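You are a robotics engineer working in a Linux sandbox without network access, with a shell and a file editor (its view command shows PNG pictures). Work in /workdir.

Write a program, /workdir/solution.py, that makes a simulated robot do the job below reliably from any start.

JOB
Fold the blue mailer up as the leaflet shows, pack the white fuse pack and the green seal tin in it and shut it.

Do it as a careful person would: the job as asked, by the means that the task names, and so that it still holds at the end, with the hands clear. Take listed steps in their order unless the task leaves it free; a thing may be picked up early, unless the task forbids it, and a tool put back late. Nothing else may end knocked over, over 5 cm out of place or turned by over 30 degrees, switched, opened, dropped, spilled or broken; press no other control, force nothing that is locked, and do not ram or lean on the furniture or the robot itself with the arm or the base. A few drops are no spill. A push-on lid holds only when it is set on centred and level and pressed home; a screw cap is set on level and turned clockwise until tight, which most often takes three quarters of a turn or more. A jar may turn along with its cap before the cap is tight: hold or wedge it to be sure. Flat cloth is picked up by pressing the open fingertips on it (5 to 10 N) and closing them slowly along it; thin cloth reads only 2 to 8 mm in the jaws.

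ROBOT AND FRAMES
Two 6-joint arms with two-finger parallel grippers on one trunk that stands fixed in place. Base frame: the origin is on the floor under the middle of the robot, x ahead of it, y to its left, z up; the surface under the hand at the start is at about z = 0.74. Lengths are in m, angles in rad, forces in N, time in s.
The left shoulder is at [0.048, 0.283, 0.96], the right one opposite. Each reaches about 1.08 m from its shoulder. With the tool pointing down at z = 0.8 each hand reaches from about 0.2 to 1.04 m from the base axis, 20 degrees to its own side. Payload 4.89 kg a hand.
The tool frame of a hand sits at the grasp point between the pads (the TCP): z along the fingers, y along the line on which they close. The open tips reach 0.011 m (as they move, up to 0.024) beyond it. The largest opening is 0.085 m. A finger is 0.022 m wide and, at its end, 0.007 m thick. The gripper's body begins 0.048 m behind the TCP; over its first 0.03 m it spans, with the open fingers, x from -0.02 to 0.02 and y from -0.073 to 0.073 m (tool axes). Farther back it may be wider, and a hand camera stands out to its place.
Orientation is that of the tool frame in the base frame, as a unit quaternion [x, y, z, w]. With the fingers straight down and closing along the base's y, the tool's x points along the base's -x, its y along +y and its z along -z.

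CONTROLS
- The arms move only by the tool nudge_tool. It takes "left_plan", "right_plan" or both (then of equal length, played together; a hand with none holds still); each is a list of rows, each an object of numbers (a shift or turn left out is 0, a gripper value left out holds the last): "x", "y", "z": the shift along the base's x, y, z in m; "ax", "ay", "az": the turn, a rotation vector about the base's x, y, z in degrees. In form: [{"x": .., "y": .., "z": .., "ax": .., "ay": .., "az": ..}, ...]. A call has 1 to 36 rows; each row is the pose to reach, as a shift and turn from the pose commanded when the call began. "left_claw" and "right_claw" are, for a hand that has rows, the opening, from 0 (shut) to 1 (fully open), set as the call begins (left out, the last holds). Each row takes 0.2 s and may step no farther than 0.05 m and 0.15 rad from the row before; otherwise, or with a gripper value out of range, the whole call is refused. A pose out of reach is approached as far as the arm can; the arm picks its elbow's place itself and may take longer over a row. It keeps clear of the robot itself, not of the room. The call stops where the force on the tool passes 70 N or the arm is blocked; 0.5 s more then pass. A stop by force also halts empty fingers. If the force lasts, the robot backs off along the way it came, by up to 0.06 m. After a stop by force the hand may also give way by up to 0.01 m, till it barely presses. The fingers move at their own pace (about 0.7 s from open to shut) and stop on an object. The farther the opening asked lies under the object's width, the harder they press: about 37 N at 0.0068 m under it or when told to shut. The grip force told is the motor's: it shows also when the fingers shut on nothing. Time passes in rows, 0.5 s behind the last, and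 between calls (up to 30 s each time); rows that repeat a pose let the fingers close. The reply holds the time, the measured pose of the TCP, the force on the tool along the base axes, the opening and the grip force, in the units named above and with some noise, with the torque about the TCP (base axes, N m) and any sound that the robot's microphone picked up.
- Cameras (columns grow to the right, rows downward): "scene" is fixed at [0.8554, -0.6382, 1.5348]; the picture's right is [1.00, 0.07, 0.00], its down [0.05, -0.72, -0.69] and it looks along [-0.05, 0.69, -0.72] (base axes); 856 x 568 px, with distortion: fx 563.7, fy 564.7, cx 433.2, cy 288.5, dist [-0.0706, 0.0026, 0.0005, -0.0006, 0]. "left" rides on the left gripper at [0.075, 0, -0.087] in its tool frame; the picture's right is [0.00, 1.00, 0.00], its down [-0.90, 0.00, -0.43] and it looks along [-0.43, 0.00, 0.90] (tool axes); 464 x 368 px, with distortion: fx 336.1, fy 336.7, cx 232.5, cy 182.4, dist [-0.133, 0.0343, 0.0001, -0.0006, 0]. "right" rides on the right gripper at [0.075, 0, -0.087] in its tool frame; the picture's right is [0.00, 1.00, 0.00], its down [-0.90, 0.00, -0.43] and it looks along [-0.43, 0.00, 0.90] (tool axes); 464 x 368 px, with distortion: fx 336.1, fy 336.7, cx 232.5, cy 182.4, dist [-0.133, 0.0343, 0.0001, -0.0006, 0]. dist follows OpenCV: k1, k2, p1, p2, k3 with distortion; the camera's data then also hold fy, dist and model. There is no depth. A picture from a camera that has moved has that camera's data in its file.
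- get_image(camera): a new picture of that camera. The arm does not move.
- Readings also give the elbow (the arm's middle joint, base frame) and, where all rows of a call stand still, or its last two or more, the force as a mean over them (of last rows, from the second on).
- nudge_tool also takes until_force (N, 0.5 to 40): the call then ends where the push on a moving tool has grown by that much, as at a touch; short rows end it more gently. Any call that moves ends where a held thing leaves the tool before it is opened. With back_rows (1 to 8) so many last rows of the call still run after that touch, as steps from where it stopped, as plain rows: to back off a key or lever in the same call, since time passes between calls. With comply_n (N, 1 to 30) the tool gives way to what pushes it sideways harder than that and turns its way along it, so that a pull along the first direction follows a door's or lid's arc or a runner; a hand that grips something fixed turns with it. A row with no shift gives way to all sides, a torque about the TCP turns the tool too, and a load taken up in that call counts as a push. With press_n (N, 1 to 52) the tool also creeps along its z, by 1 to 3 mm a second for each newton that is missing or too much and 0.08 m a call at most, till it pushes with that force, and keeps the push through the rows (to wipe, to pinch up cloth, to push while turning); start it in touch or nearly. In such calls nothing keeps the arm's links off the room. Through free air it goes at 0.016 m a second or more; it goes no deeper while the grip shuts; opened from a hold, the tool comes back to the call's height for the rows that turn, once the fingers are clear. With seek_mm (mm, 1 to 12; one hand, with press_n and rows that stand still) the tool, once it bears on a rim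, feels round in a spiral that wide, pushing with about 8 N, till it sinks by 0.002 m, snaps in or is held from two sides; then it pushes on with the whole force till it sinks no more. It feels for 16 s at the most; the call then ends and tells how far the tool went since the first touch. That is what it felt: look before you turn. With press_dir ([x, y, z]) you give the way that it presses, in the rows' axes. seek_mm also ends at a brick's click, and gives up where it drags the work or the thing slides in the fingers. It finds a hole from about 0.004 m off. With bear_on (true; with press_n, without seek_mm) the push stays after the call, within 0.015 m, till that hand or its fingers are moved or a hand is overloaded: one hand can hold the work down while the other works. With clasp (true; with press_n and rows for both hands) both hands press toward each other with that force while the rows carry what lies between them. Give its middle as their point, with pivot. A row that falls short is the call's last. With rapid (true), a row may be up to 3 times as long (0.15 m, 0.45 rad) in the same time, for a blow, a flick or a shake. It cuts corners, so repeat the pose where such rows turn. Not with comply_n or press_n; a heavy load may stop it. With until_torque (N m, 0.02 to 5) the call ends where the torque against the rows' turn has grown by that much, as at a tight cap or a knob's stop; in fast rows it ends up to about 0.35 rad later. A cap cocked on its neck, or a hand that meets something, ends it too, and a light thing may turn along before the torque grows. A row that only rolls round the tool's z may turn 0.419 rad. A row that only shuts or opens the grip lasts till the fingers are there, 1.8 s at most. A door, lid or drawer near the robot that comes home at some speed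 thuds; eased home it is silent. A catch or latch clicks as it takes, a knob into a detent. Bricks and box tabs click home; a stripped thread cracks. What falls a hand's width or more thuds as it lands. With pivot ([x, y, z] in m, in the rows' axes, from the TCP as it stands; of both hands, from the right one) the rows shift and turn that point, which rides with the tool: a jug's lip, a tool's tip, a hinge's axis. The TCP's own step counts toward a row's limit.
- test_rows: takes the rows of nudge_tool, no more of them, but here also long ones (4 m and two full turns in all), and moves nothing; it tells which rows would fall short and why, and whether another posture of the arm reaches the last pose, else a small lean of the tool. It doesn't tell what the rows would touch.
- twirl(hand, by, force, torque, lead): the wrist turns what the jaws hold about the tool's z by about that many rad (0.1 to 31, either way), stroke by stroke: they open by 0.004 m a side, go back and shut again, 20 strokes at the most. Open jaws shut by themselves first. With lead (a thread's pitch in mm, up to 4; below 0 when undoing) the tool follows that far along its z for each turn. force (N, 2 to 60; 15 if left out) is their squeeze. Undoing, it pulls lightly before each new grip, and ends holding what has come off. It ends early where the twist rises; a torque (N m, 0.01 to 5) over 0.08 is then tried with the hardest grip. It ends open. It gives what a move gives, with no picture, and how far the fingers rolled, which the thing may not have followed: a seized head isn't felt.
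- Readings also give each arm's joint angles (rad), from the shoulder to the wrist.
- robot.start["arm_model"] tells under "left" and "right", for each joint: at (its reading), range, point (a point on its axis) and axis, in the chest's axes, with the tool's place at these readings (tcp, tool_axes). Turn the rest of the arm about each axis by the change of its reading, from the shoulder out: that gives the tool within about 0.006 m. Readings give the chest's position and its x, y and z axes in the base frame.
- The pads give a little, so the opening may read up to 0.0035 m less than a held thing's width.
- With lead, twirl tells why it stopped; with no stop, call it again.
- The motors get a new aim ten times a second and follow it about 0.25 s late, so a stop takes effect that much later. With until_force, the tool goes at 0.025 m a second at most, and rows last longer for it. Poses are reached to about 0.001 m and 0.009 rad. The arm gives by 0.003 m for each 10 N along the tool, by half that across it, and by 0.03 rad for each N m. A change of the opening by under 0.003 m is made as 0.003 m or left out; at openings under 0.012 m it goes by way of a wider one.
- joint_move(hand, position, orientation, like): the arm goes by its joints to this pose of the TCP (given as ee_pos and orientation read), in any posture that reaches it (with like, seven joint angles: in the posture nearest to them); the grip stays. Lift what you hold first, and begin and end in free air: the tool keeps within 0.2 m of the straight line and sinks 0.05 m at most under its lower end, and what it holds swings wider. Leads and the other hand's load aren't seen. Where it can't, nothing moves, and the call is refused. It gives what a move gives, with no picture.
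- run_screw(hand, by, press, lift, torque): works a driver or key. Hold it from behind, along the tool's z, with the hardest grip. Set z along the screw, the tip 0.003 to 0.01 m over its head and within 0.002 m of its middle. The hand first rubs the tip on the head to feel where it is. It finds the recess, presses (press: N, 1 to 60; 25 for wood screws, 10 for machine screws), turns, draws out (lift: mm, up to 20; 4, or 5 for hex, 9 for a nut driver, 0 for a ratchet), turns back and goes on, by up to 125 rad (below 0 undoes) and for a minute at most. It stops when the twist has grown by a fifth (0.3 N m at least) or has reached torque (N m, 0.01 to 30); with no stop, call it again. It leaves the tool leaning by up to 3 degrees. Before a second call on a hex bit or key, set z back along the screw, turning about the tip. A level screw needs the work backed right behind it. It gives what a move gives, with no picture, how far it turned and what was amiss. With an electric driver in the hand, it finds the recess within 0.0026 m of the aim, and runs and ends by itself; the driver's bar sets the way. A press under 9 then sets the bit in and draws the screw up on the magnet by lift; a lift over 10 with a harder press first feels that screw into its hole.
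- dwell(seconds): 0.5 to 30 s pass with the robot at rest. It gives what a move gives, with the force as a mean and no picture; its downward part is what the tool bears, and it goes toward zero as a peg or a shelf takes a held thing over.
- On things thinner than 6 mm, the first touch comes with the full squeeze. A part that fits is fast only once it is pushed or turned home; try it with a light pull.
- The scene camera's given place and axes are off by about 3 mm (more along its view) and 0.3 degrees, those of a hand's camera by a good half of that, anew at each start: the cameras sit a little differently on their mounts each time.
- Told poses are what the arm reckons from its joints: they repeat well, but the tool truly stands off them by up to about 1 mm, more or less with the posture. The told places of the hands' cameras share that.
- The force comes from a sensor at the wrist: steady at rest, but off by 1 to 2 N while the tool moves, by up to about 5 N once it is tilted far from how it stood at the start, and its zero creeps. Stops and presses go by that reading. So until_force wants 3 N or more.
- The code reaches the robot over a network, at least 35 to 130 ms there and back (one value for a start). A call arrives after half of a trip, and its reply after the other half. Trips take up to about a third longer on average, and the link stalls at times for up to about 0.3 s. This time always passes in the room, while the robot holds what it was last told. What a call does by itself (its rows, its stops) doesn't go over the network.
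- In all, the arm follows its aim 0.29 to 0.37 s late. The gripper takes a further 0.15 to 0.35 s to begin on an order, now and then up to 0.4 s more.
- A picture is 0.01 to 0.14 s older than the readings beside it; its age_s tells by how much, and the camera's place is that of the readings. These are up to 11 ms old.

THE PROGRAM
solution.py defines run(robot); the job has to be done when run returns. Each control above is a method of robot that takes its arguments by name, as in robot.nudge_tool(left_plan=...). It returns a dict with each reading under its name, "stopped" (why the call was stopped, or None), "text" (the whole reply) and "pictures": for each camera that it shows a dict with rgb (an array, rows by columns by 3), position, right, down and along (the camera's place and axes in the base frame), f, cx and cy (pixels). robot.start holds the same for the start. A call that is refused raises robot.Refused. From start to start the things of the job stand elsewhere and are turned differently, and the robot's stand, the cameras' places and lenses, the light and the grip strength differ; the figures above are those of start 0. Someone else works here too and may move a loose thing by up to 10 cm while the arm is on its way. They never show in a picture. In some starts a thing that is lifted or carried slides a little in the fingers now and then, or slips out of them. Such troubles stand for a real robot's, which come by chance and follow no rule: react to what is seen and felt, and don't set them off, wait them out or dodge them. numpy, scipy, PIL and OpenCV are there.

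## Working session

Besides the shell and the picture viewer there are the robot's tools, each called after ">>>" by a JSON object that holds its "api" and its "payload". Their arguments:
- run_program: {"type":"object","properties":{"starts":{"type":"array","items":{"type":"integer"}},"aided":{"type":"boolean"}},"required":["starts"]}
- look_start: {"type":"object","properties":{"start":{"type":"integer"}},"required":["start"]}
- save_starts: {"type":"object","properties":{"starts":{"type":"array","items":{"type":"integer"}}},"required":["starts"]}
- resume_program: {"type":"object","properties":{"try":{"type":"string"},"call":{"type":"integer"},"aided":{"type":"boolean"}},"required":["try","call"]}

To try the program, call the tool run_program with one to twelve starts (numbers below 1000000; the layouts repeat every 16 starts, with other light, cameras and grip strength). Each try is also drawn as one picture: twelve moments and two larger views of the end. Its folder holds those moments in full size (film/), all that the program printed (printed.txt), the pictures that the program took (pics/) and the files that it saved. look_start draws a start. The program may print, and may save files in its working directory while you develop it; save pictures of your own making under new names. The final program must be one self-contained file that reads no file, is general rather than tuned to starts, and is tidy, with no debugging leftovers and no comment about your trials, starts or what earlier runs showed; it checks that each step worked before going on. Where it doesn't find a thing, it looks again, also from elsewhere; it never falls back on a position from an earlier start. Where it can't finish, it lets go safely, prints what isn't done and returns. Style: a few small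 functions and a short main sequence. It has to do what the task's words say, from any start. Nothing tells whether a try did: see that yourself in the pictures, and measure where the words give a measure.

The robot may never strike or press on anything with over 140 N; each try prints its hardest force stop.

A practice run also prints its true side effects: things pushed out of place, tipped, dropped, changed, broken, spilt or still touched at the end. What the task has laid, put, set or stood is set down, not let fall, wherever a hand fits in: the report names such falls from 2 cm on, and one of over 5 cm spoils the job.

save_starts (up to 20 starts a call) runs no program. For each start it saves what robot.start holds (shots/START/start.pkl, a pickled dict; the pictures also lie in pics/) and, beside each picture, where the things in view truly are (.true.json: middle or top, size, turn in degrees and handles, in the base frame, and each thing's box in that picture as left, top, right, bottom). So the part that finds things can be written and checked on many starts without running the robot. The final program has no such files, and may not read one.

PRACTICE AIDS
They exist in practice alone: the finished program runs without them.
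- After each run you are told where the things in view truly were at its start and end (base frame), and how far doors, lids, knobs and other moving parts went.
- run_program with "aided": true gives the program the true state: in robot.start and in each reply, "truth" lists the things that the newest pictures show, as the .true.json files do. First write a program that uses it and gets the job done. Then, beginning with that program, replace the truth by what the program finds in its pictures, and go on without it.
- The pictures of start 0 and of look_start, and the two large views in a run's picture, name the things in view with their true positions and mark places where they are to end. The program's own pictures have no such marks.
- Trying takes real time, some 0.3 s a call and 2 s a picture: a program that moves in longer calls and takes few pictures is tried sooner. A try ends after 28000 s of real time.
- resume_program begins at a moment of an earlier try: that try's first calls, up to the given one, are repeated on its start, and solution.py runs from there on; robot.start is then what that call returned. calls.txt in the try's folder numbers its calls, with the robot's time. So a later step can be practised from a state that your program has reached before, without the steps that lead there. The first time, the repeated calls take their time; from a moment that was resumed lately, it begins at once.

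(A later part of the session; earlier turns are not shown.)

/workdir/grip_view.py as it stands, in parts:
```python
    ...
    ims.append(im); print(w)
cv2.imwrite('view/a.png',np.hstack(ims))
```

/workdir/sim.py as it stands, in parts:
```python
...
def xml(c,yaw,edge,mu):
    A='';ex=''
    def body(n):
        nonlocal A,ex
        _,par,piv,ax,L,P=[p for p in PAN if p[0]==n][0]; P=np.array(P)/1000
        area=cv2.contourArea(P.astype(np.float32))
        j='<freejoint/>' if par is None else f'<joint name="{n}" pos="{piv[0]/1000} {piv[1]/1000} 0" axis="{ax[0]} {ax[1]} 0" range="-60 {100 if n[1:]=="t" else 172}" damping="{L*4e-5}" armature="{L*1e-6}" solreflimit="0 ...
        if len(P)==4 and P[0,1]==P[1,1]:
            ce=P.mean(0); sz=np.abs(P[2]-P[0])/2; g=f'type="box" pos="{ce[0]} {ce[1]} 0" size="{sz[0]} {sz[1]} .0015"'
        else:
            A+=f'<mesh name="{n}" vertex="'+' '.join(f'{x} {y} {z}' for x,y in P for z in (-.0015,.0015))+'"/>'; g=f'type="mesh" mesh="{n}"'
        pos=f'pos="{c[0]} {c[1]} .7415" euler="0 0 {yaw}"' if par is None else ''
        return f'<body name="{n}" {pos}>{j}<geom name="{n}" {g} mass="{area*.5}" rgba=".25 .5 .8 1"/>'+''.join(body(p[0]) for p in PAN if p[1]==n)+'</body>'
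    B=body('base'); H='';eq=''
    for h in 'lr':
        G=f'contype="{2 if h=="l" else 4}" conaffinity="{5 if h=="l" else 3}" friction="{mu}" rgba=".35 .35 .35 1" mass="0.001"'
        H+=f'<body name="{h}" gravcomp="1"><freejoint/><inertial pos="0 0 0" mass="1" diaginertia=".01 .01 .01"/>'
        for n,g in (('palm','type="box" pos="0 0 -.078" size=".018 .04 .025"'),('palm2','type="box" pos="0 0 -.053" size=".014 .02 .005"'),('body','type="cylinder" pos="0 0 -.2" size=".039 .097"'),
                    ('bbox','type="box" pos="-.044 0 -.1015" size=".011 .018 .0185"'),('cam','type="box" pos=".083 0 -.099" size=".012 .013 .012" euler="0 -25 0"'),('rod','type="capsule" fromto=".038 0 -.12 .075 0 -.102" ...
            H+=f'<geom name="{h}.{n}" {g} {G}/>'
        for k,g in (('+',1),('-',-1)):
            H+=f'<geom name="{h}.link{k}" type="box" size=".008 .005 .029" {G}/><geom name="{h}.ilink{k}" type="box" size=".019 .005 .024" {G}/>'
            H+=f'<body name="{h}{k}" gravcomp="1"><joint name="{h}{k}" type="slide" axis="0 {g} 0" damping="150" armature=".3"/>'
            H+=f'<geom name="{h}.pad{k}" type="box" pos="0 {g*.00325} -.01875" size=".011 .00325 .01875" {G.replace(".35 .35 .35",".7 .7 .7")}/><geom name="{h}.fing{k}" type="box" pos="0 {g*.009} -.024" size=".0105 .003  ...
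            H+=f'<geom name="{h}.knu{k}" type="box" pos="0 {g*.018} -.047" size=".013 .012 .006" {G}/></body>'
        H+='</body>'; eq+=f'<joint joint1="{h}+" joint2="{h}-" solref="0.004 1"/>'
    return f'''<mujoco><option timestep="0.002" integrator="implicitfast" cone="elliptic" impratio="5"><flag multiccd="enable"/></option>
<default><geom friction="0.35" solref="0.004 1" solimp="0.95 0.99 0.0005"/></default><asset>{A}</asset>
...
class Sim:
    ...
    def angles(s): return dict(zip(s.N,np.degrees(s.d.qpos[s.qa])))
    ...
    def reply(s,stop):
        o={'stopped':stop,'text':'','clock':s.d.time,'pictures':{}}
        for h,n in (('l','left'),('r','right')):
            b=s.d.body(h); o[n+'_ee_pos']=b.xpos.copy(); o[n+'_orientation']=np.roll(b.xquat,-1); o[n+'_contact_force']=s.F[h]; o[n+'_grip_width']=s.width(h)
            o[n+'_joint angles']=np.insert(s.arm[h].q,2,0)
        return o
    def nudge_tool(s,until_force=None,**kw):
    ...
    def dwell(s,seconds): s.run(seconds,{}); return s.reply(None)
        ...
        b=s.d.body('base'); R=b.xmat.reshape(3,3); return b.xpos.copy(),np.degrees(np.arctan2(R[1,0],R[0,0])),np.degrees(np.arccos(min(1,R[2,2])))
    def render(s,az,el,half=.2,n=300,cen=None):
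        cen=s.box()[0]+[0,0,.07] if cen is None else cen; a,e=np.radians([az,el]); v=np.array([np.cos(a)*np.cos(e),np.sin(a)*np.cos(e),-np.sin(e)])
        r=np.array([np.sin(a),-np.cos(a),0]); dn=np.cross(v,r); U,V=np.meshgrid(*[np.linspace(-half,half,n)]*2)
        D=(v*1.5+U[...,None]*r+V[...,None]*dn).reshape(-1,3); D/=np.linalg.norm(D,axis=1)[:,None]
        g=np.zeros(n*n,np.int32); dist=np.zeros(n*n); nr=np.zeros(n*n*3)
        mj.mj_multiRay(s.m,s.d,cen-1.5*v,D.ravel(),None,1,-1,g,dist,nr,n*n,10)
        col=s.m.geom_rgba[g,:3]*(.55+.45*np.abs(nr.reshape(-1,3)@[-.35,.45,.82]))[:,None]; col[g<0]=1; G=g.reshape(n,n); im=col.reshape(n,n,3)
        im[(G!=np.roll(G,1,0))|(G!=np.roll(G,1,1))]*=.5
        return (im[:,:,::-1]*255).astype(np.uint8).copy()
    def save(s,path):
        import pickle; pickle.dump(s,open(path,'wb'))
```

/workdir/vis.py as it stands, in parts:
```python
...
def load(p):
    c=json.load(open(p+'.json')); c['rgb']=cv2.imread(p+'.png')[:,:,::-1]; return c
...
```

View /workdir/start0/pics/000_scene.png

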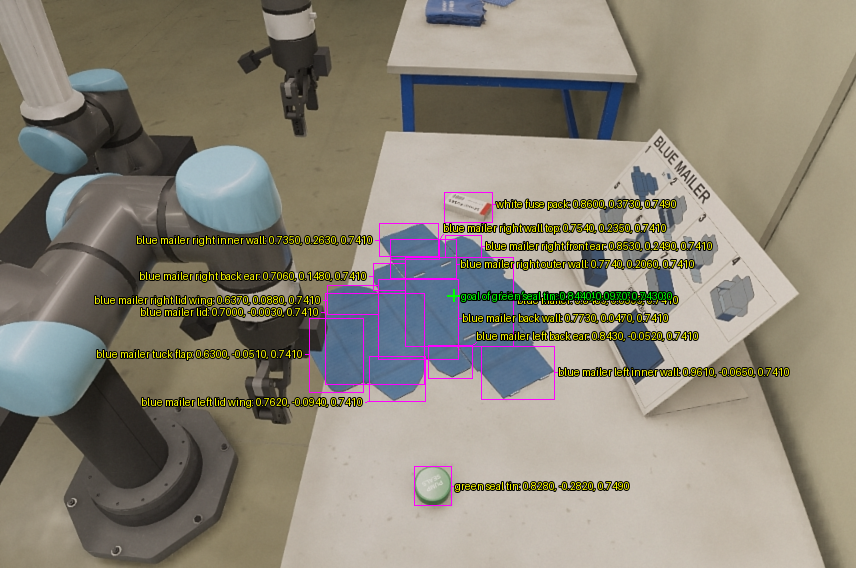

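```bash
cd /workdir; ls view runs runs/011_start13 runs/011_start13/*; cat runs/011_start13/printed.txt | cut -c1-220 | head -60; cat runs/011_start13/calls.txt | cut -c1-150 | head -40
```

```text
runs/011_start13/calls.txt
runs/011_start13/film.png
runs/011_start13/printed.txt
runs/011_start13/solution.py

runs:
002_start0
003_start13
004_start13
005_start13
006_start13
007_start13
008_start13
009_start13
010_start13
011_start13
012_start13
013_start13
014_start15

runs/011_start13:
calls.txt
film
film.png
pics
printed.txt
solution.py

runs/011_start13/film:
00_0s.png
01_6s.png
02_12s.png
03_17s.png
04_22s.png
05_30s.png
06_36s.png
07_42s.png
08_48s.png
09_59s.png
10_59s.png
11_59s.png

runs/011_start13/pics:
000_left.json
000_left.png
000_right.json
000_right.png
000_scene.json
000_scene.png
005_left.json
005_left.png
013_right.json
013_right.png
015_right.json
015_right.png
018_right.json
018_right.png
020_right.json
020_right.png
022_right.json
022_right.png
025_right.json
025_right.png
027_right.json
027_right.png
030_right.json
030_right.png
032_right.json
032_right.png
035_right.json
035_right.png
037_right.json
037_right.png
040_right.json
040_right.png
043_right.json
043_right.png
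044_scene.json
044_scene.png

view:
a.png
m0.png
m1.png
m2.png
m3.png
press l [  0.6   0.1 -10.5] F[-1.  -3.8 13.9] w85.6 r [ 239.7 -229.1  272.2] F[ 0.7  0.3 -0.1] w85.1
drag l [  0.3 -82.8 -12.8] F[0.4 2.6 8.4] w87.2 r [ 239.8 -228.8  272. ] F[0.2 0.2 0. ] w85.1
# drag  | box (array([  0.5, -67.1,   1. ]), 0, 0)
STOP stopped in row 1 (left hand): the held thing left the tool; the commanded pose is now the measured one
press l [-40.3  15.4   6.2] F[-1.4 -6.  24.1] w0.0 r [  45.1 -161.    30.1] F[0.3 0.  0.1] w0.0
0 r [  45.3 -124.1  -20.8] F[ 0.2 -0.3  0.2] w0.0
10 r [  45.  -123.2   -5.7] F[ 1.5 -1.8 -3.1] w0.0
# held F=9 | box (array([0., 0., 1.]), 0, 0)
20 r [  45.4 -121.1    4.6] F[ 2.  -2.4 -4.3] w0.0
# held F=17 | box (array([0.9, 1.1, 1. ]), 1, 0)
30 r [  45.6 -116.8   14. ] F[ 2.4 -3.7 -3. ] w0.0
# held F=26 | box (array([0.9, 2. , 1. ]), 1, 0)
45 r [  45.4 -107.    28. ] F[ 1.9 -3.4 -2.1] w0.0
# held F=42 | box (array([0.9, 2. , 1. ]), 1, 0)
60 r [ 45.1 -96.1  38.8] F[ 0.8 -2.  -4.6] w0.0
# held F=56 | box (array([0.8, 3. , 1. ]), 1, 0)
# free F=27 | box (array([0.8, 3. , 1. ]), 1, 0)
90 r [ 44.8 -70.5  47.3] F[-0.1 -3.8 -2.1] w0.0
# held F=84 | box (array([0.8, 3. , 1. ]), 1, 0)
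# free F=42 | box (array([0.8, 3. , 1. ]), 1, 0)
110 r [ 44.4 -52.9  45.7] F[-1.2 -2.8  1.4] w0.0
# held F=104 | box (array([0.8, 3. , 1. ]), 1, 0)
# free F=53 | box (array([0.8, 3. , 1. ]), 1, 0)
130 r [ 44.9 -36.6  37.4] F[-0.4 -2.6  2.9] w0.0
# held F=124 | box (array([0.8, 3. , 1. ]), 1, 0)
# free F=65 | box (array([0.8, 3. , 1. ]), 1, 0)
# 10s F=65 | box (array([0.8, 3. , 1. ]), 1, 0)
1 2.8 s nudge_tool
2 5.5 s nudge_tool
3 8.0 s nudge_tool
4 8.0 s get_image
5 8.9 s nudge_tool
6 12.2 s nudge_tool
7 14.9 s nudge_tool
8 17.3 s nudge_tool
9 19.0 s nudge_tool
10 19.1 s get_image
11 20.7 s nudge_tool
12 20.8 s get_image
13 22.5 s nudge_tool
14 22.5 s get_image
15 24.4 s nudge_tool
16 24.4 s get_image
17 27.1 s nudge_tool
18 27.2 s get_image
19 30.1 s nudge_tool
20 30.1 s get_image
21 33.0 s nudge_tool
22 33.0 s get_image
23 35.9 s nudge_tool
24 36.0 s get_image
25 38.8 s nudge_tool
26 38.9 s get_image
27 41.8 s nudge_tool
28 41.8 s get_image
29 44.9 s nudge_tool
30 45.0 s get_image
31 48.4 s nudge_tool
32 48.5 s get_image
33 59.0 s dwell
34 59.1 s get_image
35 59.2 s get_image
```

```bash
cd /workdir; cat runs/011_start13/solution.py; ls pics runs/013_start13/pics; python -c "
import json
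d=json.load(open('shots/13/pics/000_scene.true.json'))
for t in (d if isinstance(d,list) else d['things']): print(json.dumps(t)[:330])
"
```

```text
import sys; sys.path.insert(0,'/workdir')
from dev import *
def run(robot):
    d=Dev(robot); d.setbox()
    L=frame([0,0,-1],x=[0,-1,0])
    d.move(left=d.pose([0,0,22],L),lc=1)
    d.go('left',[d.cmd['left']]*10,press_n=12); d.rep('press')
    d.rel('left',[0,-85,0],v=0.01); d.rep('drag')
    d.look('drag',('left',))
    d.rel('left',[0,0,30],claw=0); d.setbox()
    L=frame([0.35,0,-1],x=[-1,0,0])
    D=frame([0,0.7,-1],x=[0,-1,0])
    d.move(left=d.pose([-40,15,12],L),right=d.pose([45,-160,30],D),lc=0,rc=0)
    d.go('left',[d.cmd['left']]*10,press_n=25,press_dir=[0,0,-1]); d.rep('press')
    r=62.5
    def at(a):
        t=np.radians(a); n=np.array([0,0.82,0.57]); z=np.array([0,0.57,-0.82])
        if a<=55: return np.array([45,-59-r*np.cos(t),r*np.sin(t)])-11*n+12*z
        return np.array([45,-59-52*np.cos(t)-1.5*np.sin(t),1.5+52*np.sin(t)-1.5*np.cos(t)])-11*n
    d.go('right',[d.pose([45,-150,-25],D),d.pose(at(-4),D)]+[d.pose(at(-4),D)]*4,v=0.02); d.rep('0',['right'])
    for A in (10,20,30,45):
        d.go('right',[d.pose(at(A),D)]*5,v=0.02); d.rep(f'{A}',['right'])
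        d.look('held',('right',))
    for A in (60,90,110,130):
        d.go('right',[d.pose(at(a),D) for a in np.linspace(30,A,6)]+[d.pose(at(A),D)]*4,v=0.02); d.rep(f'{A}',['right'])
        d.look('held',('right',))
        d.go('right',[d.pose(at(a),D) for a in np.linspace(A,0,8)]+[d.pose(at(0),D)]*3,v=0.02)
        d.look('free',('right',))
    robot.dwell(seconds=10); d.look('10s',('right','scene'))
pics:

runs/013_start13/pics:
000_left.json
000_left.png
000_right.json
000_right.png
000_scene.json
000_scene.png
004_left.json
004_left.png
006_left.json
006_left.png
009_left.json
009_left.png
011_left.json
011_left.png
013_left.json
013_left.png
{"name": "blue mailer", "centre": [0.75, -0.007, 0.741], "size": [0.196, 0.118, 0.003], "yaw": -93.0, "tilt": 0, "foot_top_z": [0.74, 0.743], "box": [375, 296, 456, 373]}
{"name": "white fuse pack", "centre": [0.749, 0.314, 0.749], "size": [0.1, 0.045, 0.019], "yaw": 180.0, "tilt": 0, "foot_top_z": [0.74, 0.759], "box": [356, 226, 404, 249]}
{"name": "blue mailer inside", "top": [0.754, -0.007, 0.743], "size": [0.152, 0.091], "yaw": -93.0}
{"name": "green seal tin", "centre": [0.734, -0.315, 0.749], "size": [0.054, 0.054, 0.018], "yaw": -176.0, "tilt": 0, "foot_top_z": [0.74, 0.758], "box": [431, 440, 466, 476]}
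{"name": "blue mailer left inner wall", "centre": [0.761, 0.192, 0.741], "handles": [[0.763, 0.215, 0.741]], "moves": "turns", "axis": [1.0, -0.05, 0.0], "pivot": [0.76, 0.161, 0.741], "now": 0.0, "shut_open": [90.0, 0.0], "box": [370, 260, 426, 283]}
{"name": "blue mailer left wall top", "centre": [0.759, 0.158, 0.741], "moves": "turns", "axis": [1.0, -0.05, 0.0], "pivot": [0.759, 0.154, 0.741], "now": 0.0, "shut_open": [90.0, 0.0], "box": [372, 277, 427, 284]}
{"name": "blue mailer left front ear", "centre": [0.668, 0.119, 0.741], "handles": [[0.673, 0.14, 0.741]], "moves": "turns", "axis": [1.0, -0.05, 0.0], "pivot": [0.664, 0.093, 0.741], "now": -0.0, "shut_open": [90.0, 0.0], "box": [343, 289, 374, 308]}
{"name": "blue mailer left outer wall", "centre": [0.758, 0.123, 0.741], "moves": "turns", "axis": [1.0, -0.05, 0.0], "pivot": [0.756, 0.091, 0.741], "now": -0.0, "shut_open": [90.0, 0.0], "box": [370, 277, 435, 303]}
{"name": "blue mailer right front ear", "centre": [0.655, -0.123, 0.741], "handles": [[0.658, -0.144, 0.741]], "moves": "turns", "axis": [-1.0, 0.05, 0.0], "pivot": [0.654, -0.097, 0.741], "now": -0.0, "shut_open": [90.0, 0.0], "box": [354, 371, 392, 397]}
{"name": "blue mailer right inner wall", "centre": [0.74, -0.206, 0.741], "handles": [[0.738, -0.229, 0.741]], "moves": "turns", "axis": [-1.0, 0.05, 0.0], "pivot": [0.741, -0.175, 0.741], "now": 0.0, "shut_open": [90.0, 0.0], "box": [398, 391, 470, 428]}
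{"name": "blue mailer left back ear", "centre": [0.846, 0.109, 0.741], "handles": [[0.843, 0.13, 0.741]], "moves": "turns", "axis": [1.0, -0.05, 0.0], "pivot": [0.847, 0.083, 0.741], "now": 0.0, "shut_open": [90.0, 0.0], "box": [432, 278, 465, 297]}
{"name": "blue mailer right wall top", "centre": [0.741, -0.171, 0.741], "moves": "turns", "axis": [-1.0, 0.05, 0.0], "pivot": [0.742, -0.168, 0.741], "now": 0.0, "shut_open": [90.0, 0.0], "box": [397, 389, 464, 401]}
{"name": "blue mailer right outer wall", "centre": [0.743, -0.137, 0.741], "moves": "turns", "axis": [-1.0, 0.05, 0.0], "pivot": [0.745, -0.105, 0.741], "now": -0.0, "shut_open": [90.0, 0.0], "box": [389, 363, 465, 399]}
{"name": "blue mailer front wall", "centre": [0.66, -0.002, 0.741], "moves": "turns", "axis": [0.05, 1.0, 0.0], "pivot": [0.692, -0.004, 0.741], "now": 0.0, "shut_open": [90.0, 0.0], "box": [342, 305, 389, 377]}
{"name": "blue mailer left lid wing", "centre": [0.936, 0.094, 0.741], "handles": [[0.95, 0.116, 0.741]], "moves": "turns", "axis": [1.0, -0.05, 0.0], "pivot": [0.933, 0.07, 0.741], "now": 0.0, "shut_open": [90.0, 0.0], "box": [468, 275, 519, 296]}
{"name": "blue mailer right back ear", "centre": [0.833, -0.133, 0.741], "handles": [[0.828, -0.153, 0.741]], "moves": "turns", "axis": [-1.0, 0.05, 0.0], "pivot": [0.836, -0.106, 0.741], "now": 0.0, "shut_open": [90.0, 0.0], "box": [458, 357, 493, 384]}
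```

View /workdir/runs/011_start13/film.png

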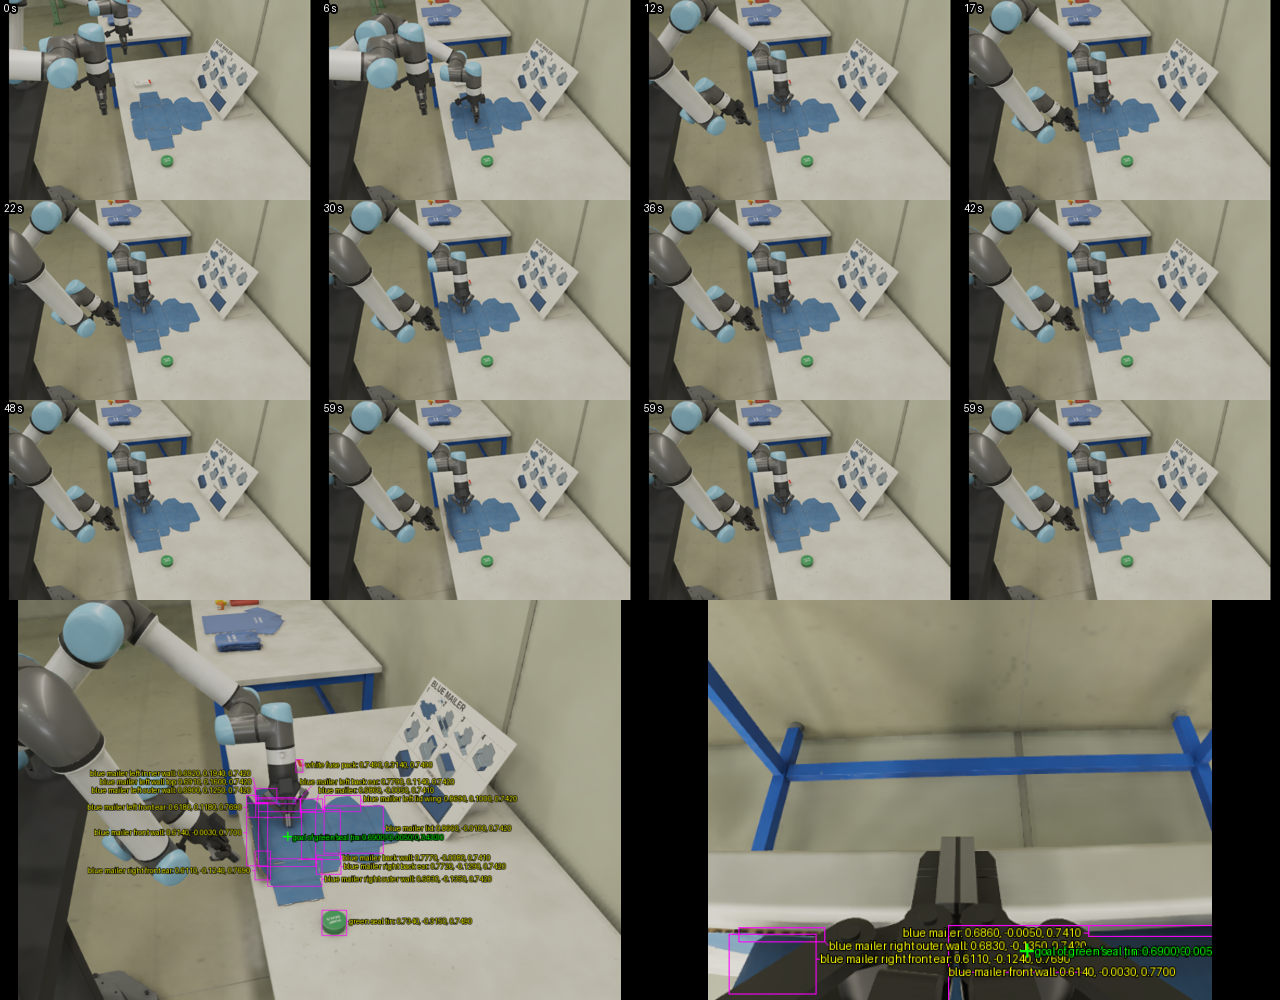

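```bash
cd /workdir
python - <<'EOF'
import json,pickle,numpy as np
for i in range(16):
    s=pickle.load(open(f'shots/{i}/start.pkl','rb'))
    T={}
    for c in ('scene','left','right'):
        d=json.load(open(f'shots/{i}/pics/000_{c}.true.json'))
        for t in (d if isinstance(d,list) else d['things']): T[t['name']]=t
    f=lambda n:(T[n]['centre'],T[n]['yaw'],T[n]['size']) if n in T else None
    print(i,f('blue mailer'),f('white fuse pack'),f('green seal tin'),np.round(s['left_ee_pos'],2),np.round(s['right_ee_pos'],2),s['chest position'])
EOF
```

```text
0 ([0.848, 0.099, 0.741], 125.0, [0.196, 0.118, 0.003]) ([0.86, 0.373, 0.749], 157.0, [0.1, 0.045, 0.019]) ([0.828, -0.282, 0.749], -148.0, [0.054, 0.054, 0.018]) [0.57 0.24 1.04] [ 0.66 -0.27  0.99] [0.0001, -0.0001, 0.96]
1 ([0.876, -0.017, 0.741], 71.0, [0.196, 0.118, 0.003]) ([0.774, 0.336, 0.749], 82.0, [0.1, 0.045, 0.019]) ([0.655, -0.207, 0.749], 48.0, [0.054, 0.054, 0.018]) [0.67 0.32 0.98] [ 0.55 -0.24  0.99] [-0.0001, 0.0001, 0.9599]
2 ([0.76, 0.046, 0.741], -66.0, [0.196, 0.118, 0.003]) ([0.774, 0.35, 0.749], 48.0, [0.1, 0.045, 0.019]) ([0.8, -0.289, 0.749], 148.0, [0.054, 0.054, 0.018]) [0.58 0.35 1.02] [ 0.57 -0.21  1.02] [0.0, -0.0002, 0.9599]
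3 ([0.762, -0.128, 0.741], -49.0, [0.196, 0.118, 0.003]) ([0.778, 0.302, 0.749], 98.0, [0.1, 0.045, 0.019]) ([0.804, -0.399, 0.749], -124.0, [0.054, 0.054, 0.018]) [0.53 0.19 1.07] [ 0.6  -0.36  1.08] [0.0, 0.0003, 0.96]
4 ([0.727, 0.085, 0.741], -105.0, [0.196, 0.118, 0.003]) ([0.962, 0.362, 0.749], -3.0, [0.1, 0.045, 0.019]) ([0.719, -0.257, 0.749], 127.0, [0.054, 0.054, 0.018]) [0.68 0.35 1.02] [ 0.55 -0.12  0.99] [-0.0002, -0.0001, 0.96]
5 ([0.772, -0.091, 0.741], -108.0, [0.196, 0.118, 0.003]) ([0.659, 0.23, 0.749], -142.0, [0.1, 0.045, 0.019]) ([0.697, -0.495, 0.749], 142.0, [0.054, 0.054, 0.018]) [0.62 0.12 1.  ] [ 0.53 -0.26  1.01] [-0.0001, -0.0002, 0.96]
6 ([0.814, -0.127, 0.741], 140.0, [0.196, 0.118, 0.003]) ([0.825, 0.283, 0.749], 8.0, [0.1, 0.045, 0.019]) ([0.652, -0.491, 0.749], 42.0, [0.054, 0.054, 0.018]) [0.62 0.16 0.98] [ 0.68 -0.39  1.  ] [-0.0, -0.0001, 0.96]
7 ([0.742, 0.028, 0.741], -112.0, [0.196, 0.118, 0.003]) ([0.817, 0.351, 0.749], -121.0, [0.1, 0.045, 0.019]) ([0.814, -0.238, 0.749], 40.0, [0.054, 0.054, 0.018]) [0.6  0.35 0.98] [ 0.61 -0.23  0.97] [-0.0003, -0.0002, 0.96]
8 ([0.757, -0.009, 0.741], -127.0, [0.196, 0.118, 0.003]) ([0.91, 0.285, 0.749], 46.0, [0.1, 0.045, 0.019]) ([0.906, -0.343, 0.749], -154.0, [0.054, 0.054, 0.018]) [0.55 0.27 1.07] [ 0.59 -0.2   1.08] [0.0, 0.0001, 0.9599]
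9 ([0.868, -0.032, 0.741], 127.0, [0.196, 0.118, 0.003]) ([0.705, 0.282, 0.749], 61.0, [0.1, 0.045, 0.019]) ([0.825, -0.389, 0.749], 158.0, [0.054, 0.054, 0.018]) [0.54 0.15 1.  ] [ 0.64 -0.3   1.02] [-0.0, -0.0001, 0.96]
10 ([0.772, -0.047, 0.741], -142.0, [0.196, 0.118, 0.003]) ([0.913, 0.344, 0.749], 168.0, [0.1, 0.045, 0.019]) ([0.653, -0.33, 0.749], -129.0, [0.054, 0.054, 0.018]) [0.71 0.25 0.98] [ 0.58 -0.22  1.02] [0.0002, 0.0001, 0.9601]
11 ([0.745, 0.027, 0.741], -107.0, [0.196, 0.118, 0.003]) ([0.696, 0.272, 0.749], 47.0, [0.1, 0.045, 0.019]) ([0.741, -0.287, 0.749], 43.0, [0.054, 0.054, 0.018]) [0.64 0.23 1.05] [ 0.72 -0.24  0.98] [0.0, 0.0001, 0.9601]
12 ([0.732, 0.022, 0.741], -105.0, [0.196, 0.118, 0.003]) ([0.683, 0.366, 0.749], 163.0, [0.1, 0.045, 0.019]) ([0.833, -0.379, 0.749], 125.0, [0.054, 0.054, 0.018]) [0.68 0.36 1.03] [ 0.62 -0.26  1.04] [0.0001, -0.0, 0.9599]
13 ([0.75, -0.007, 0.741], -93.0, [0.196, 0.118, 0.003]) ([0.749, 0.314, 0.749], 180.0, [0.1, 0.045, 0.019]) ([0.734, -0.315, 0.749], -176.0, [0.054, 0.054, 0.018]) [0.65 0.32 0.99] [ 0.51 -0.23  1.04] [-0.0001, 0.0001, 0.9598]
14 ([0.791, -0.071, 0.741], 27.0, [0.196, 0.118, 0.003]) ([0.986, 0.371, 0.749], -4.0, [0.1, 0.045, 0.019]) ([0.72, -0.294, 0.749], 106.0, [0.054, 0.054, 0.018]) [0.39 0.6  1.08] [ 0.68 -0.32  1.02] [-0.0001, 0.0001, 0.9599]
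15 ([0.719, 0.039, 0.741], -97.0, [0.196, 0.118, 0.003]) ([0.934, 0.32, 0.749], 29.0, [0.1, 0.045, 0.019]) ([0.795, -0.352, 0.749], 110.0, [0.054, 0.054, 0.018]) [0.38 0.62 1.06] [ 0.58 -0.25  1.01] [0.0002, 0.0001, 0.96]
```

```bash
cd /workdir; cat > core.py <<'EOF'
import numpy as np
from scipy.spatial.transform import Rotation

TABLE_Z = 740.0
HANDS = ("left", "right")
SIDE = {"left": -1, "right": 1}
OTHER = {"left": "right", "right": "left"}
OPEN = 85.0


class Trouble(Exception):
    """A step did not work out."""


def vec(*a):
    return np.array(a, float)


def unit(v):
    return np.asarray(v, float) / np.linalg.norm(v)


def sin(deg):
    return np.sin(np.radians(deg))


def cos(deg):
    return np.cos(np.radians(deg))


def turn(axis, deg):
    return Rotation.from_rotvec(unit(axis) * np.radians(deg))


def tool(z, camera):
    """Orientation with the fingers along z and the hand's camera on the side of `camera`."""
    z = unit(z)
    y = unit(np.cross(z, camera))
    return Rotation.from_matrix(np.c_[np.cross(y, z), y, z])


def tip_length(width):
    """How far the fingertips reach beyond the TCP at this opening."""
    return np.sqrt(57.0 ** 2 - (width / 2 - 6.3) ** 2) - 32.5


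def at(tip, rot, width=0.0):
    """TCP pose that puts the point between the fingertips at `tip`."""
    return vec(*tip) - rot.apply([0, 0, tip_length(width)]), rot


class Arms:
    """Both hands, driven in mm in a frame that lies on the table (by default the mailer's)."""

    def __init__(self, robot):
        self.robot = robot
        self.reply = robot.start
        self.aim = {h: self.measured(h) for h in HANDS}
        self.set_frame(0, 0, 0)

    def set_frame(self, x, y, yaw):
        self.origin, self.axes = vec(x, y, TABLE_Z), turn([0, 0, 1], yaw)

    def measured(self, hand):
        return 1000 * vec(*self.reply[hand + "_ee_pos"]), Rotation.from_quat(self.reply[hand + "_orientation"])

    def local(self, pose):
        return self.axes.inv().apply(pose[0] - self.origin), self.axes.inv() * pose[1]

    def pose(self, hand):
        return self.local(self.aim[hand])

    def width(self, hand):
        return 1000 * self.reply[hand + "_grip_width"]

    def force(self, hand):
        return self.axes.inv().apply(self.reply[hand + "_contact_force"])

    def rows(self, paths, speed, spin):
        """Split paths of equal length into steps that both hands take together."""
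        last, rows = {h: self.aim[h] for h in paths}, []
        for poses in zip(*paths.values()):
            goal = {h: (self.origin + self.axes.apply(p), self.axes * r) for h, (p, r) in zip(paths, poses)}
            way = {h: (goal[h][0] - last[h][0], (goal[h][1] * last[h][1].inv()).as_rotvec()) for h in paths}
            n = int(max(max(np.linalg.norm(d) / speed, np.degrees(np.linalg.norm(w)) / spin) for d, w in way.values()) * 5) + 1
            rows += [{h: (last[h][0] + d * k / n, Rotation.from_rotvec(w * k / n) * last[h][1]) for h, (d, w) in way.items()}
                     for k in range(1, n + 1)]
            last = goal
        return rows

    def move(self, paths, speed=200, spin=40, widths=None, **options):
        """Follow a list of poses with each hand (mm/s, deg/s). Returns why it stopped early, or None."""
        n = max(map(len, paths.values()))
        rows = self.rows({h: p + p[-1:] * (n - len(p)) for h, p in paths.items()}, speed, spin)
        for first in range(0, len(rows), 36):
            part, args = rows[first:first + 36], dict(options)
            for h in paths:
                p0, r0 = self.aim[h]
                steps = [np.r_[(row[h][0] - p0) / 1000, (row[h][1] * r0.inv()).as_rotvec(degrees=True)] for row in part]
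                args[h + "_plan"] = [dict(zip(("x", "y", "z", "ax", "ay", "az"), s.tolist())) for s in steps]
                if widths and h in widths:
                    args[h + "_claw"] = float(widths[h] / OPEN)
            self.reply = self.robot.nudge_tool(**args)
            short = [k for k in self.reply if "out of reach" in k]
            if self.reply["stopped"] or short:
                self.aim.update({h: self.measured(h) for h in paths})
                print('   STOP', self.reply["stopped"], short) if 'until_force' not in options else 0
                return self.reply["stopped"] or short[0]
            self.aim.update(part[-1])
        return None

    def go(self, hand, *poses, width=None, **how):
        return self.move({hand: list(poses)}, widths=None if width is None else {hand: width}, **how)

    def shifted(self, hand, by):
        p, r = self.pose(hand)
        return p + by, r

    def shift(self, hand, by, **how):
        return self.go(hand, self.shifted(hand, by), **how)

    def grip(self, widths):
        """Set the openings and wait for the fingers."""
        self.move({h: [self.pose(h)] * 4 for h in widths}, widths=widths)

    def wait(self, seconds):
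        self.reply = self.robot.dwell(seconds=seconds)

    def press(self, hand, pose, force=20.0):
        """Bring the fingers down to a pose that touches something, and lean on it."""
        self.go(hand, (pose[0] + [0, 0, 6], pose[1]), speed=100)
        free = self.force(hand)[2]
        self.go(hand, (pose[0] - [0, 0, force / 4], pose[1]), speed=20)
        for _ in range(3):
            missing = force - (self.force(hand)[2] - free)
            if abs(missing) < 4:
                break
            self.shift(hand, [0, 0, -np.clip(missing / 3, -4, 4)], speed=20)
EOF
cat > fold.py <<'EOF'
from core import *
EDGE_Y = -30.0
note = lambda *a, **k: None

DOWN = tool([0, 0, -1], [0, -1, 0])


def from_front(lean):
    return tool([0, sin(lean), -cos(lean)], [0, -1, -1])


def from_side(hand, lean, camera=(0, -1, 0)):
    return tool([-SIDE[hand] * sin(lean), 0, -cos(lean)], camera)


def rest_pose(hand):
    return at([SIDE[hand] * 210, -90, 190], DOWN)


def on_wall(end, angle, x, up, out):
    """A point `up` the front (end=-1) or back (end=1) wall and `out` from its middle plane."""
    return vec(x, end * (59 + up * cos(angle) + out * sin(angle)), 1.5 + up * sin(angle) - out * cos(angle))


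def fold_back_wall(arms):
    front, side = from_front(55), from_side("right", 68, (0, 0, 1))
    corner = front.apply([11, 0, 0])

    def seesaw(tilt):
        return at(vec(30, EDGE_Y - 65 * cos(tilt) - 3 * sin(tilt), 3 * cos(tilt) - 65 * sin(tilt)) - corner, front)

    def scoop(angle, x=118):
        return at(on_wall(1, angle, x, 130, 12), side)

    arms.move({"left": [(seesaw(0)[0] + [0, 0, 60], front), (seesaw(0)[0] + [0, 0, 6], front)],
               "right": [at([200, 190, 90], side), at([175, 190, 17], side)]}, widths={"left": 0, "right": 0})
    arms.go("left", *map(seesaw, (0, 4, 8, 12)), speed=20)
    note('seesaw')
    arms.go("right", at([118, 190, 17], side), at([118, 190, 22], side), speed=50)
    note('under')
    hold = at(vec(30, 5, 3) - corner, front)
    arms.go("left", seesaw(6), seesaw(-10), (hold[0] + [0, 0, 30], front), speed=50)
    note('off')
    arms.press("left", hold, 22)
    note('held')
    for a in (60, 100):
        arms.go("right", *map(scoop, range(a - 40, a + 1, 10)), speed=60)
        note('raised')
    arms.go("right", *map(scoop, range(105, 141, 5)), speed=40)
    note('over')
    arms.wait(25)
    note('set')
    arms.go("right", *map(scoop, range(130, 59, -10)), scoop(60, 190), speed=100)
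    arms.shift("left", [0, 0, 15], speed=30)
    arms.move({"left": [arms.shifted("left", [0, -60, 80]), rest_pose("left")], "right": [at([230, 60, 170], side), rest_pose("right")]})
    note('back wall')


def hold_base(arms, hand, x, y, lean=15):
    rot = from_side(hand, lean, (SIDE[hand], 0, 0))
    pose = at(vec(x, y, 3) - rot.apply([11, 0, 0]), rot)
    arms.go(hand, (pose[0] + [0, 0, 110], rot), width=0)
    arms.press(hand, pose, 20)


def leave_base(arms, hand):
    arms.shift(hand, [0, 0, 12], speed=30)
    arms.go(hand, arms.shifted(hand, [0, 0, 105]), rest_pose(hand))


def fold_front_wall(arms):
    front = from_front(55)

    def push(angle):
        return at(on_wall(-1, angle, 40, 48, 3.5), front)

    hold_base(arms, "left", -30, 20)
    arms.go("right", at([60, -170, 40], front), at([40, -150, -35], front), push(-45), width=0)
    note('below')
    arms.go("right", *map(push, range(-40, 61, 10)), speed=40)
    note('raised')
    arms.go("right", *map(push, range(70, 141, 10)), speed=30)
    note('over')
    arms.wait(25)
    note('set')
    arms.go("right", *map(push, range(130, 49, -10)), at([60, -150, 90], front), speed=80)
    note('front wall')


def fold_ear(arms, hand, end, wall=77):
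    g, rot = SIDE[hand], from_side(hand, 60)

    def push(angle, reach=36, up=30):
        return at(on_wall(end, wall, g * (95 + reach * cos(angle) + 5 * sin(angle)), up, 12 * cos(angle) - reach * sin(angle)), rot)

    arms.go(hand, (push(-20)[0] + [g * 50, 0, 30], rot), push(-20), speed=150)
    arms.go(hand, *map(push, range(0, 91, 15)), speed=50)
    note('ear 90')
    arms.go(hand, *map(push, range(100, 171, 10)), speed=40)
    note('ear over')
    arms.wait(5)
    arms.go(hand, *map(push, range(150, 59, -30)), at([g * 180, 0, 70], rot), speed=100)
    note('ear')


def fold_ears(arms, hand):
    g = SIDE[hand]
    arms.go(hand, at([g * 200, -90, 110], from_side(hand, 30)), at([g * 200, 0, 80], from_side(hand, 60)), width=0)
    fold_ear(arms, hand, 1)
    fold_ear(arms, hand, -1)
EOF
cat > ds.py <<'EOF'
"""Run steps of fold.py in my own model."""
import sys,pickle,numpy as np,cv2,sim,core,fold
np.set_printoptions(precision=1,suppress=True,linewidth=200)
class Run:
    def __init__(s,state=None,views=((0,35),(90,8)),half=.2,n=250,**kw):
        s.S=pickle.load(open(f'view/{state}.pk','rb')) if state else sim.Sim(c=(.575-fold.EDGE_Y/1000,0),**kw)
        s.S.start=s.S.reply(None); s.a=core.Arms(s.S); s.ims=[]; s.views=views; s.half=half; s.n=n; s.only=None
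        for h in core.HANDS: s.a.aim[h]=(s.S.cmd[h[0]][0]*1000,s.S.cmd[h[0]][1])
        s.locate(); fold.note=s.note; s.S.hits={}; s.S.warn={}
    def locate(s):
        p,yaw,_=s.S.box(); s.a.set_frame(p[0]*1000,p[1]*1000,yaw)
    def note(s,tag,**k):
        S=s.S; p,yaw,tilt=S.box(); d=s.a.axes.inv().apply(p*1000-s.a.origin)
        print(f"{tag:9s}",' '.join(f'{k}={v:.0f}' for k,v in S.angles().items() if abs(v)>2.5),'| box',d[:2],f'{yaw+90:.1f} t{tilt:.0f}',S.latched or '',S.warn or '')
        print('      ',' '.join(f'{k}:{v:.0f}' for k,v in S.hits.items() if v>.5)); S.hits={}; S.warn={}
        if s.only is None or tag in s.only:
            ims=[S.render(az,el,s.half,s.n) for az,el in s.views]; cv2.putText(ims[0],tag,(3,14),0,.45,(0,0,200),1); s.ims.append(np.vstack(ims))
    def done(s,state=None,cols=6):
        if state: s.S.save(f'view/{state}.pk')
        if s.ims:
            im=s.ims+[s.ims[0]*0+255]*(-len(s.ims)%min(cols,len(s.ims))); cv2.imwrite('view/a.png',np.vstack([np.hstack(im[i:i+cols]) for i in range(0,len(im),cols)]))
EOF
time python - <<'EOF'
from ds import *
r=Run(); r.only=('seesaw','under','held','raised','over'); fold.fold_back_wall(r.a); r.done('s1')
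EOF
```

```text
seesaw     | box [ 0.  -1.6] -0.0 t15  
       r.ilink+|table:1 r.ilink-|table:1
under      | box [ 0.  -1.6] -0.0 t15  
       
off        | box [-0.  -1.4] -0.0 t13  
       
held      B=15 lid=6 Rw=9 | box [-0.2 -1.3] 0.3 t0  
       l.ilink+|base:18 l.ilink-|base:18 r.ilink+|Rw:1 r.ilink-|Rw:1
raised    B=57 lid=6 Rw=8 | box [-0.3 -1.5] 0.3 t0  
       l.ilink+|base:18 l.ilink-|base:18 r.ilink+|Rw:2 r.ilink-|Rw:2 r.fing-|Rw:2
raised    B=95 lid=6 Rw=7 | box [-0.3 -1.6] 0.2 t0  
       l.ilink+|base:18 l.ilink-|base:18 r.fing-|Rw:2
over      B=127 lid=4 Rw=36 | box [-0.4 -1.9] -0.1 t0  
       l.ilink+|base:18 l.ilink-|base:18 r.fing-|Rw:2 r.ilink+|Rw:2 r.ilink-|Rw:2 l.bbox|lid:2 r.link+|Rw:2 r.link-|Rw:2
set       B=126 lid=5 Rw=32 | box [-1.9 -2.5] -1.6 t0  
       l.ilink+|base:18 l.ilink-|base:18 l.bbox|lid:1 r.link+|Rw:2 r.link-|Rw:2
back wall B=72 Rw=16 | box [-1.9 -2.4] -1.7 t0  
       l.ilink+|base:18 l.ilink-|base:18 r.link+|Rw:1 r.ilink+|Rw:1 r.link-|Rw:1 r.ilink-|Rw:1 r.fing-|Rw:1
real	0m8.634s
user	0m8.449s
sys	0m0.168s
```

View /workdir/view/a.png

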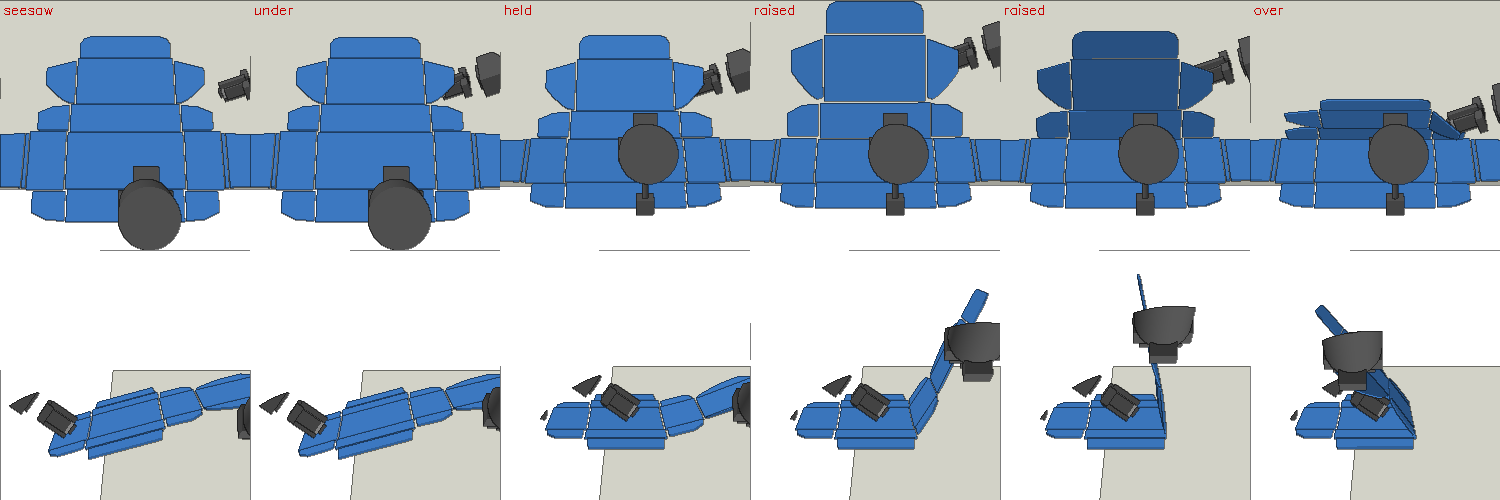

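```bash
cd /workdir; python - <<'EOF'
s=open('sim.py').read()
s=s.replace('<flag multiccd="enable"/>','<flag multiccd="enable" midphase="disable"/>')
s=s.replace('''.link{k}" type="box" size=".008 .005 .029"''','''.link{k}" type="box" pos="0 {g*.04} -.05" euler="9 0 0" size=".008 .005 .029"''').replace('''.ilink{k}" type="box" size=".019 .005 .024"''','''.ilink{k}" type="box" pos="0 {g*.02} -.05" euler="9 0 0" size=".019 .005 .024"''')
a=s.index('    def render('); b=s.index('    def save(')
s=s[:a]+'''    def render(s,az,el,half=.2,n=300,cen=None):
        from scipy.spatial import ConvexHull
        m,d=s.m,s.d; cen=s.box()[0]+[.02,0,.07] if cen is None else cen; a,e=np.radians([az,el]); v=np.array([np.cos(a)*np.cos(e),np.sin(a)*np.cos(e),-np.sin(e)])
        r=np.array([np.sin(a),-np.cos(a),0]); M=np.array([r,np.cross(v,r),v]); k=n/2/half
        Z=np.full((n,n),1e9); G=np.full((n,n),-1); im=np.ones((n,n,3)); U,V=np.meshgrid(np.arange(n),np.arange(n))
        for g in range(m.ngeom):
            t=m.geom_type[g]; z=m.geom_size[g]
            if t==6: P=np.array([(x,y,w) for x in (-1,1) for y in (-1,1) for w in (-1,1)])*z
            elif t==7: i=m.geom_dataid[g]; P=m.mesh_vert[m.mesh_vertadr[i]:m.mesh_vertadr[i]+m.mesh_vertnum[i]].astype(float)
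            else: P=np.array([(z[0]*np.cos(q),z[0]*np.sin(q),w*z[1]) for q in np.arange(12)*np.pi/6 for w in (-1,1)])
            P=((P@d.geom_xmat[g].reshape(3,3).T+d.geom_xpos[g]-cen)@M.T)*k+[n/2,n/2,0]; H=ConvexHull(P)
            for f,q in zip(H.simplices,H.equations):
                if q[2]>-1e-3: continue
                K=np.zeros((n,n),np.uint8); cv2.fillConvexPoly(K,np.round(P[f,:2]*16).astype(np.int32),1,8,4); w=np.nonzero(K)
                zz=np.clip(-(q[0]*w[1]+q[1]*w[0]+q[3])/q[2],P[f,2].min(),P[f,2].max()); ok=zz<Z[w]; w=(w[0][ok],w[1][ok])
                Z[w]=zz[ok]; G[w]=g; im[w]=m.geom_rgba[g,:3]*(.6+.4*abs(q[:3]@[.35,.5,.79]))
        im[(G!=np.roll(G,1,0))|(G!=np.roll(G,1,1))]*=.6
        return (im[:,:,::-1]*255).astype(np.uint8).copy()
'''+s[b:]
s=s.replace('rgba=".35 .35 .35 1"','rgba=".55 .55 .55 1"').replace('G.replace(".35 .35 .35",".7 .7 .7")','G.replace(".55 .55 .55","1 .5 .2")')
open('sim.py','w').write(s)
EOF
time python - <<'EOF'
from ds import *
r=Run(); r.only=('seesaw','under','held','raised','over'); fold.fold_back_wall(r.a); r.done('s1')
EOF
```

```text
seesaw     | box [-0.  -0.8] 0.0 t11  
       
under      | box [-0.  -0.9] 0.0 t12  
       
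off        | box [-0.1 -0.9] 0.0 t11  
       
held      B=12 lid=6 Rw=10 | box [-0.2 -0.6] 0.2 t0  
       r.fing-|Rw:2 l.pad+|base:11 l.pad-|base:11
raised    B=57 lid=6 Rw=8 | box [-0.3 -0.8] 0.1 t0  
       l.pad+|base:11 l.pad-|base:11 r.fing-|Rw:2
raised    B=95 lid=6 Rw=7 | box [-0.3 -1. ] -0.0 t0  
       l.pad+|base:11 l.pad-|base:11 r.fing-|Rw:2
over      B=128 lid=5 Rw=29 | box [-0.4 -1.3] -0.3 t0  
       l.pad+|base:12 l.pad-|base:12 r.fing-|Rw:3 l.bbox|lid:2 r.pad-|Rw:3
set       B=128 lid=5 Rw=26 | box [-1.7 -1.9] -1.8 t0  
       l.pad+|base:12 l.pad-|base:12 l.bbox|lid:1 r.pad-|Rw:3
back wall B=73 Rw=12 | box [-1.7 -1.9] -1.9 t0  
       l.pad+|base:11 l.pad-|base:11 r.pad-|Rw:2 r.fing-|Rw:2
real	0m7.987s
user	0m8.066s
sys	0m0.116s
```

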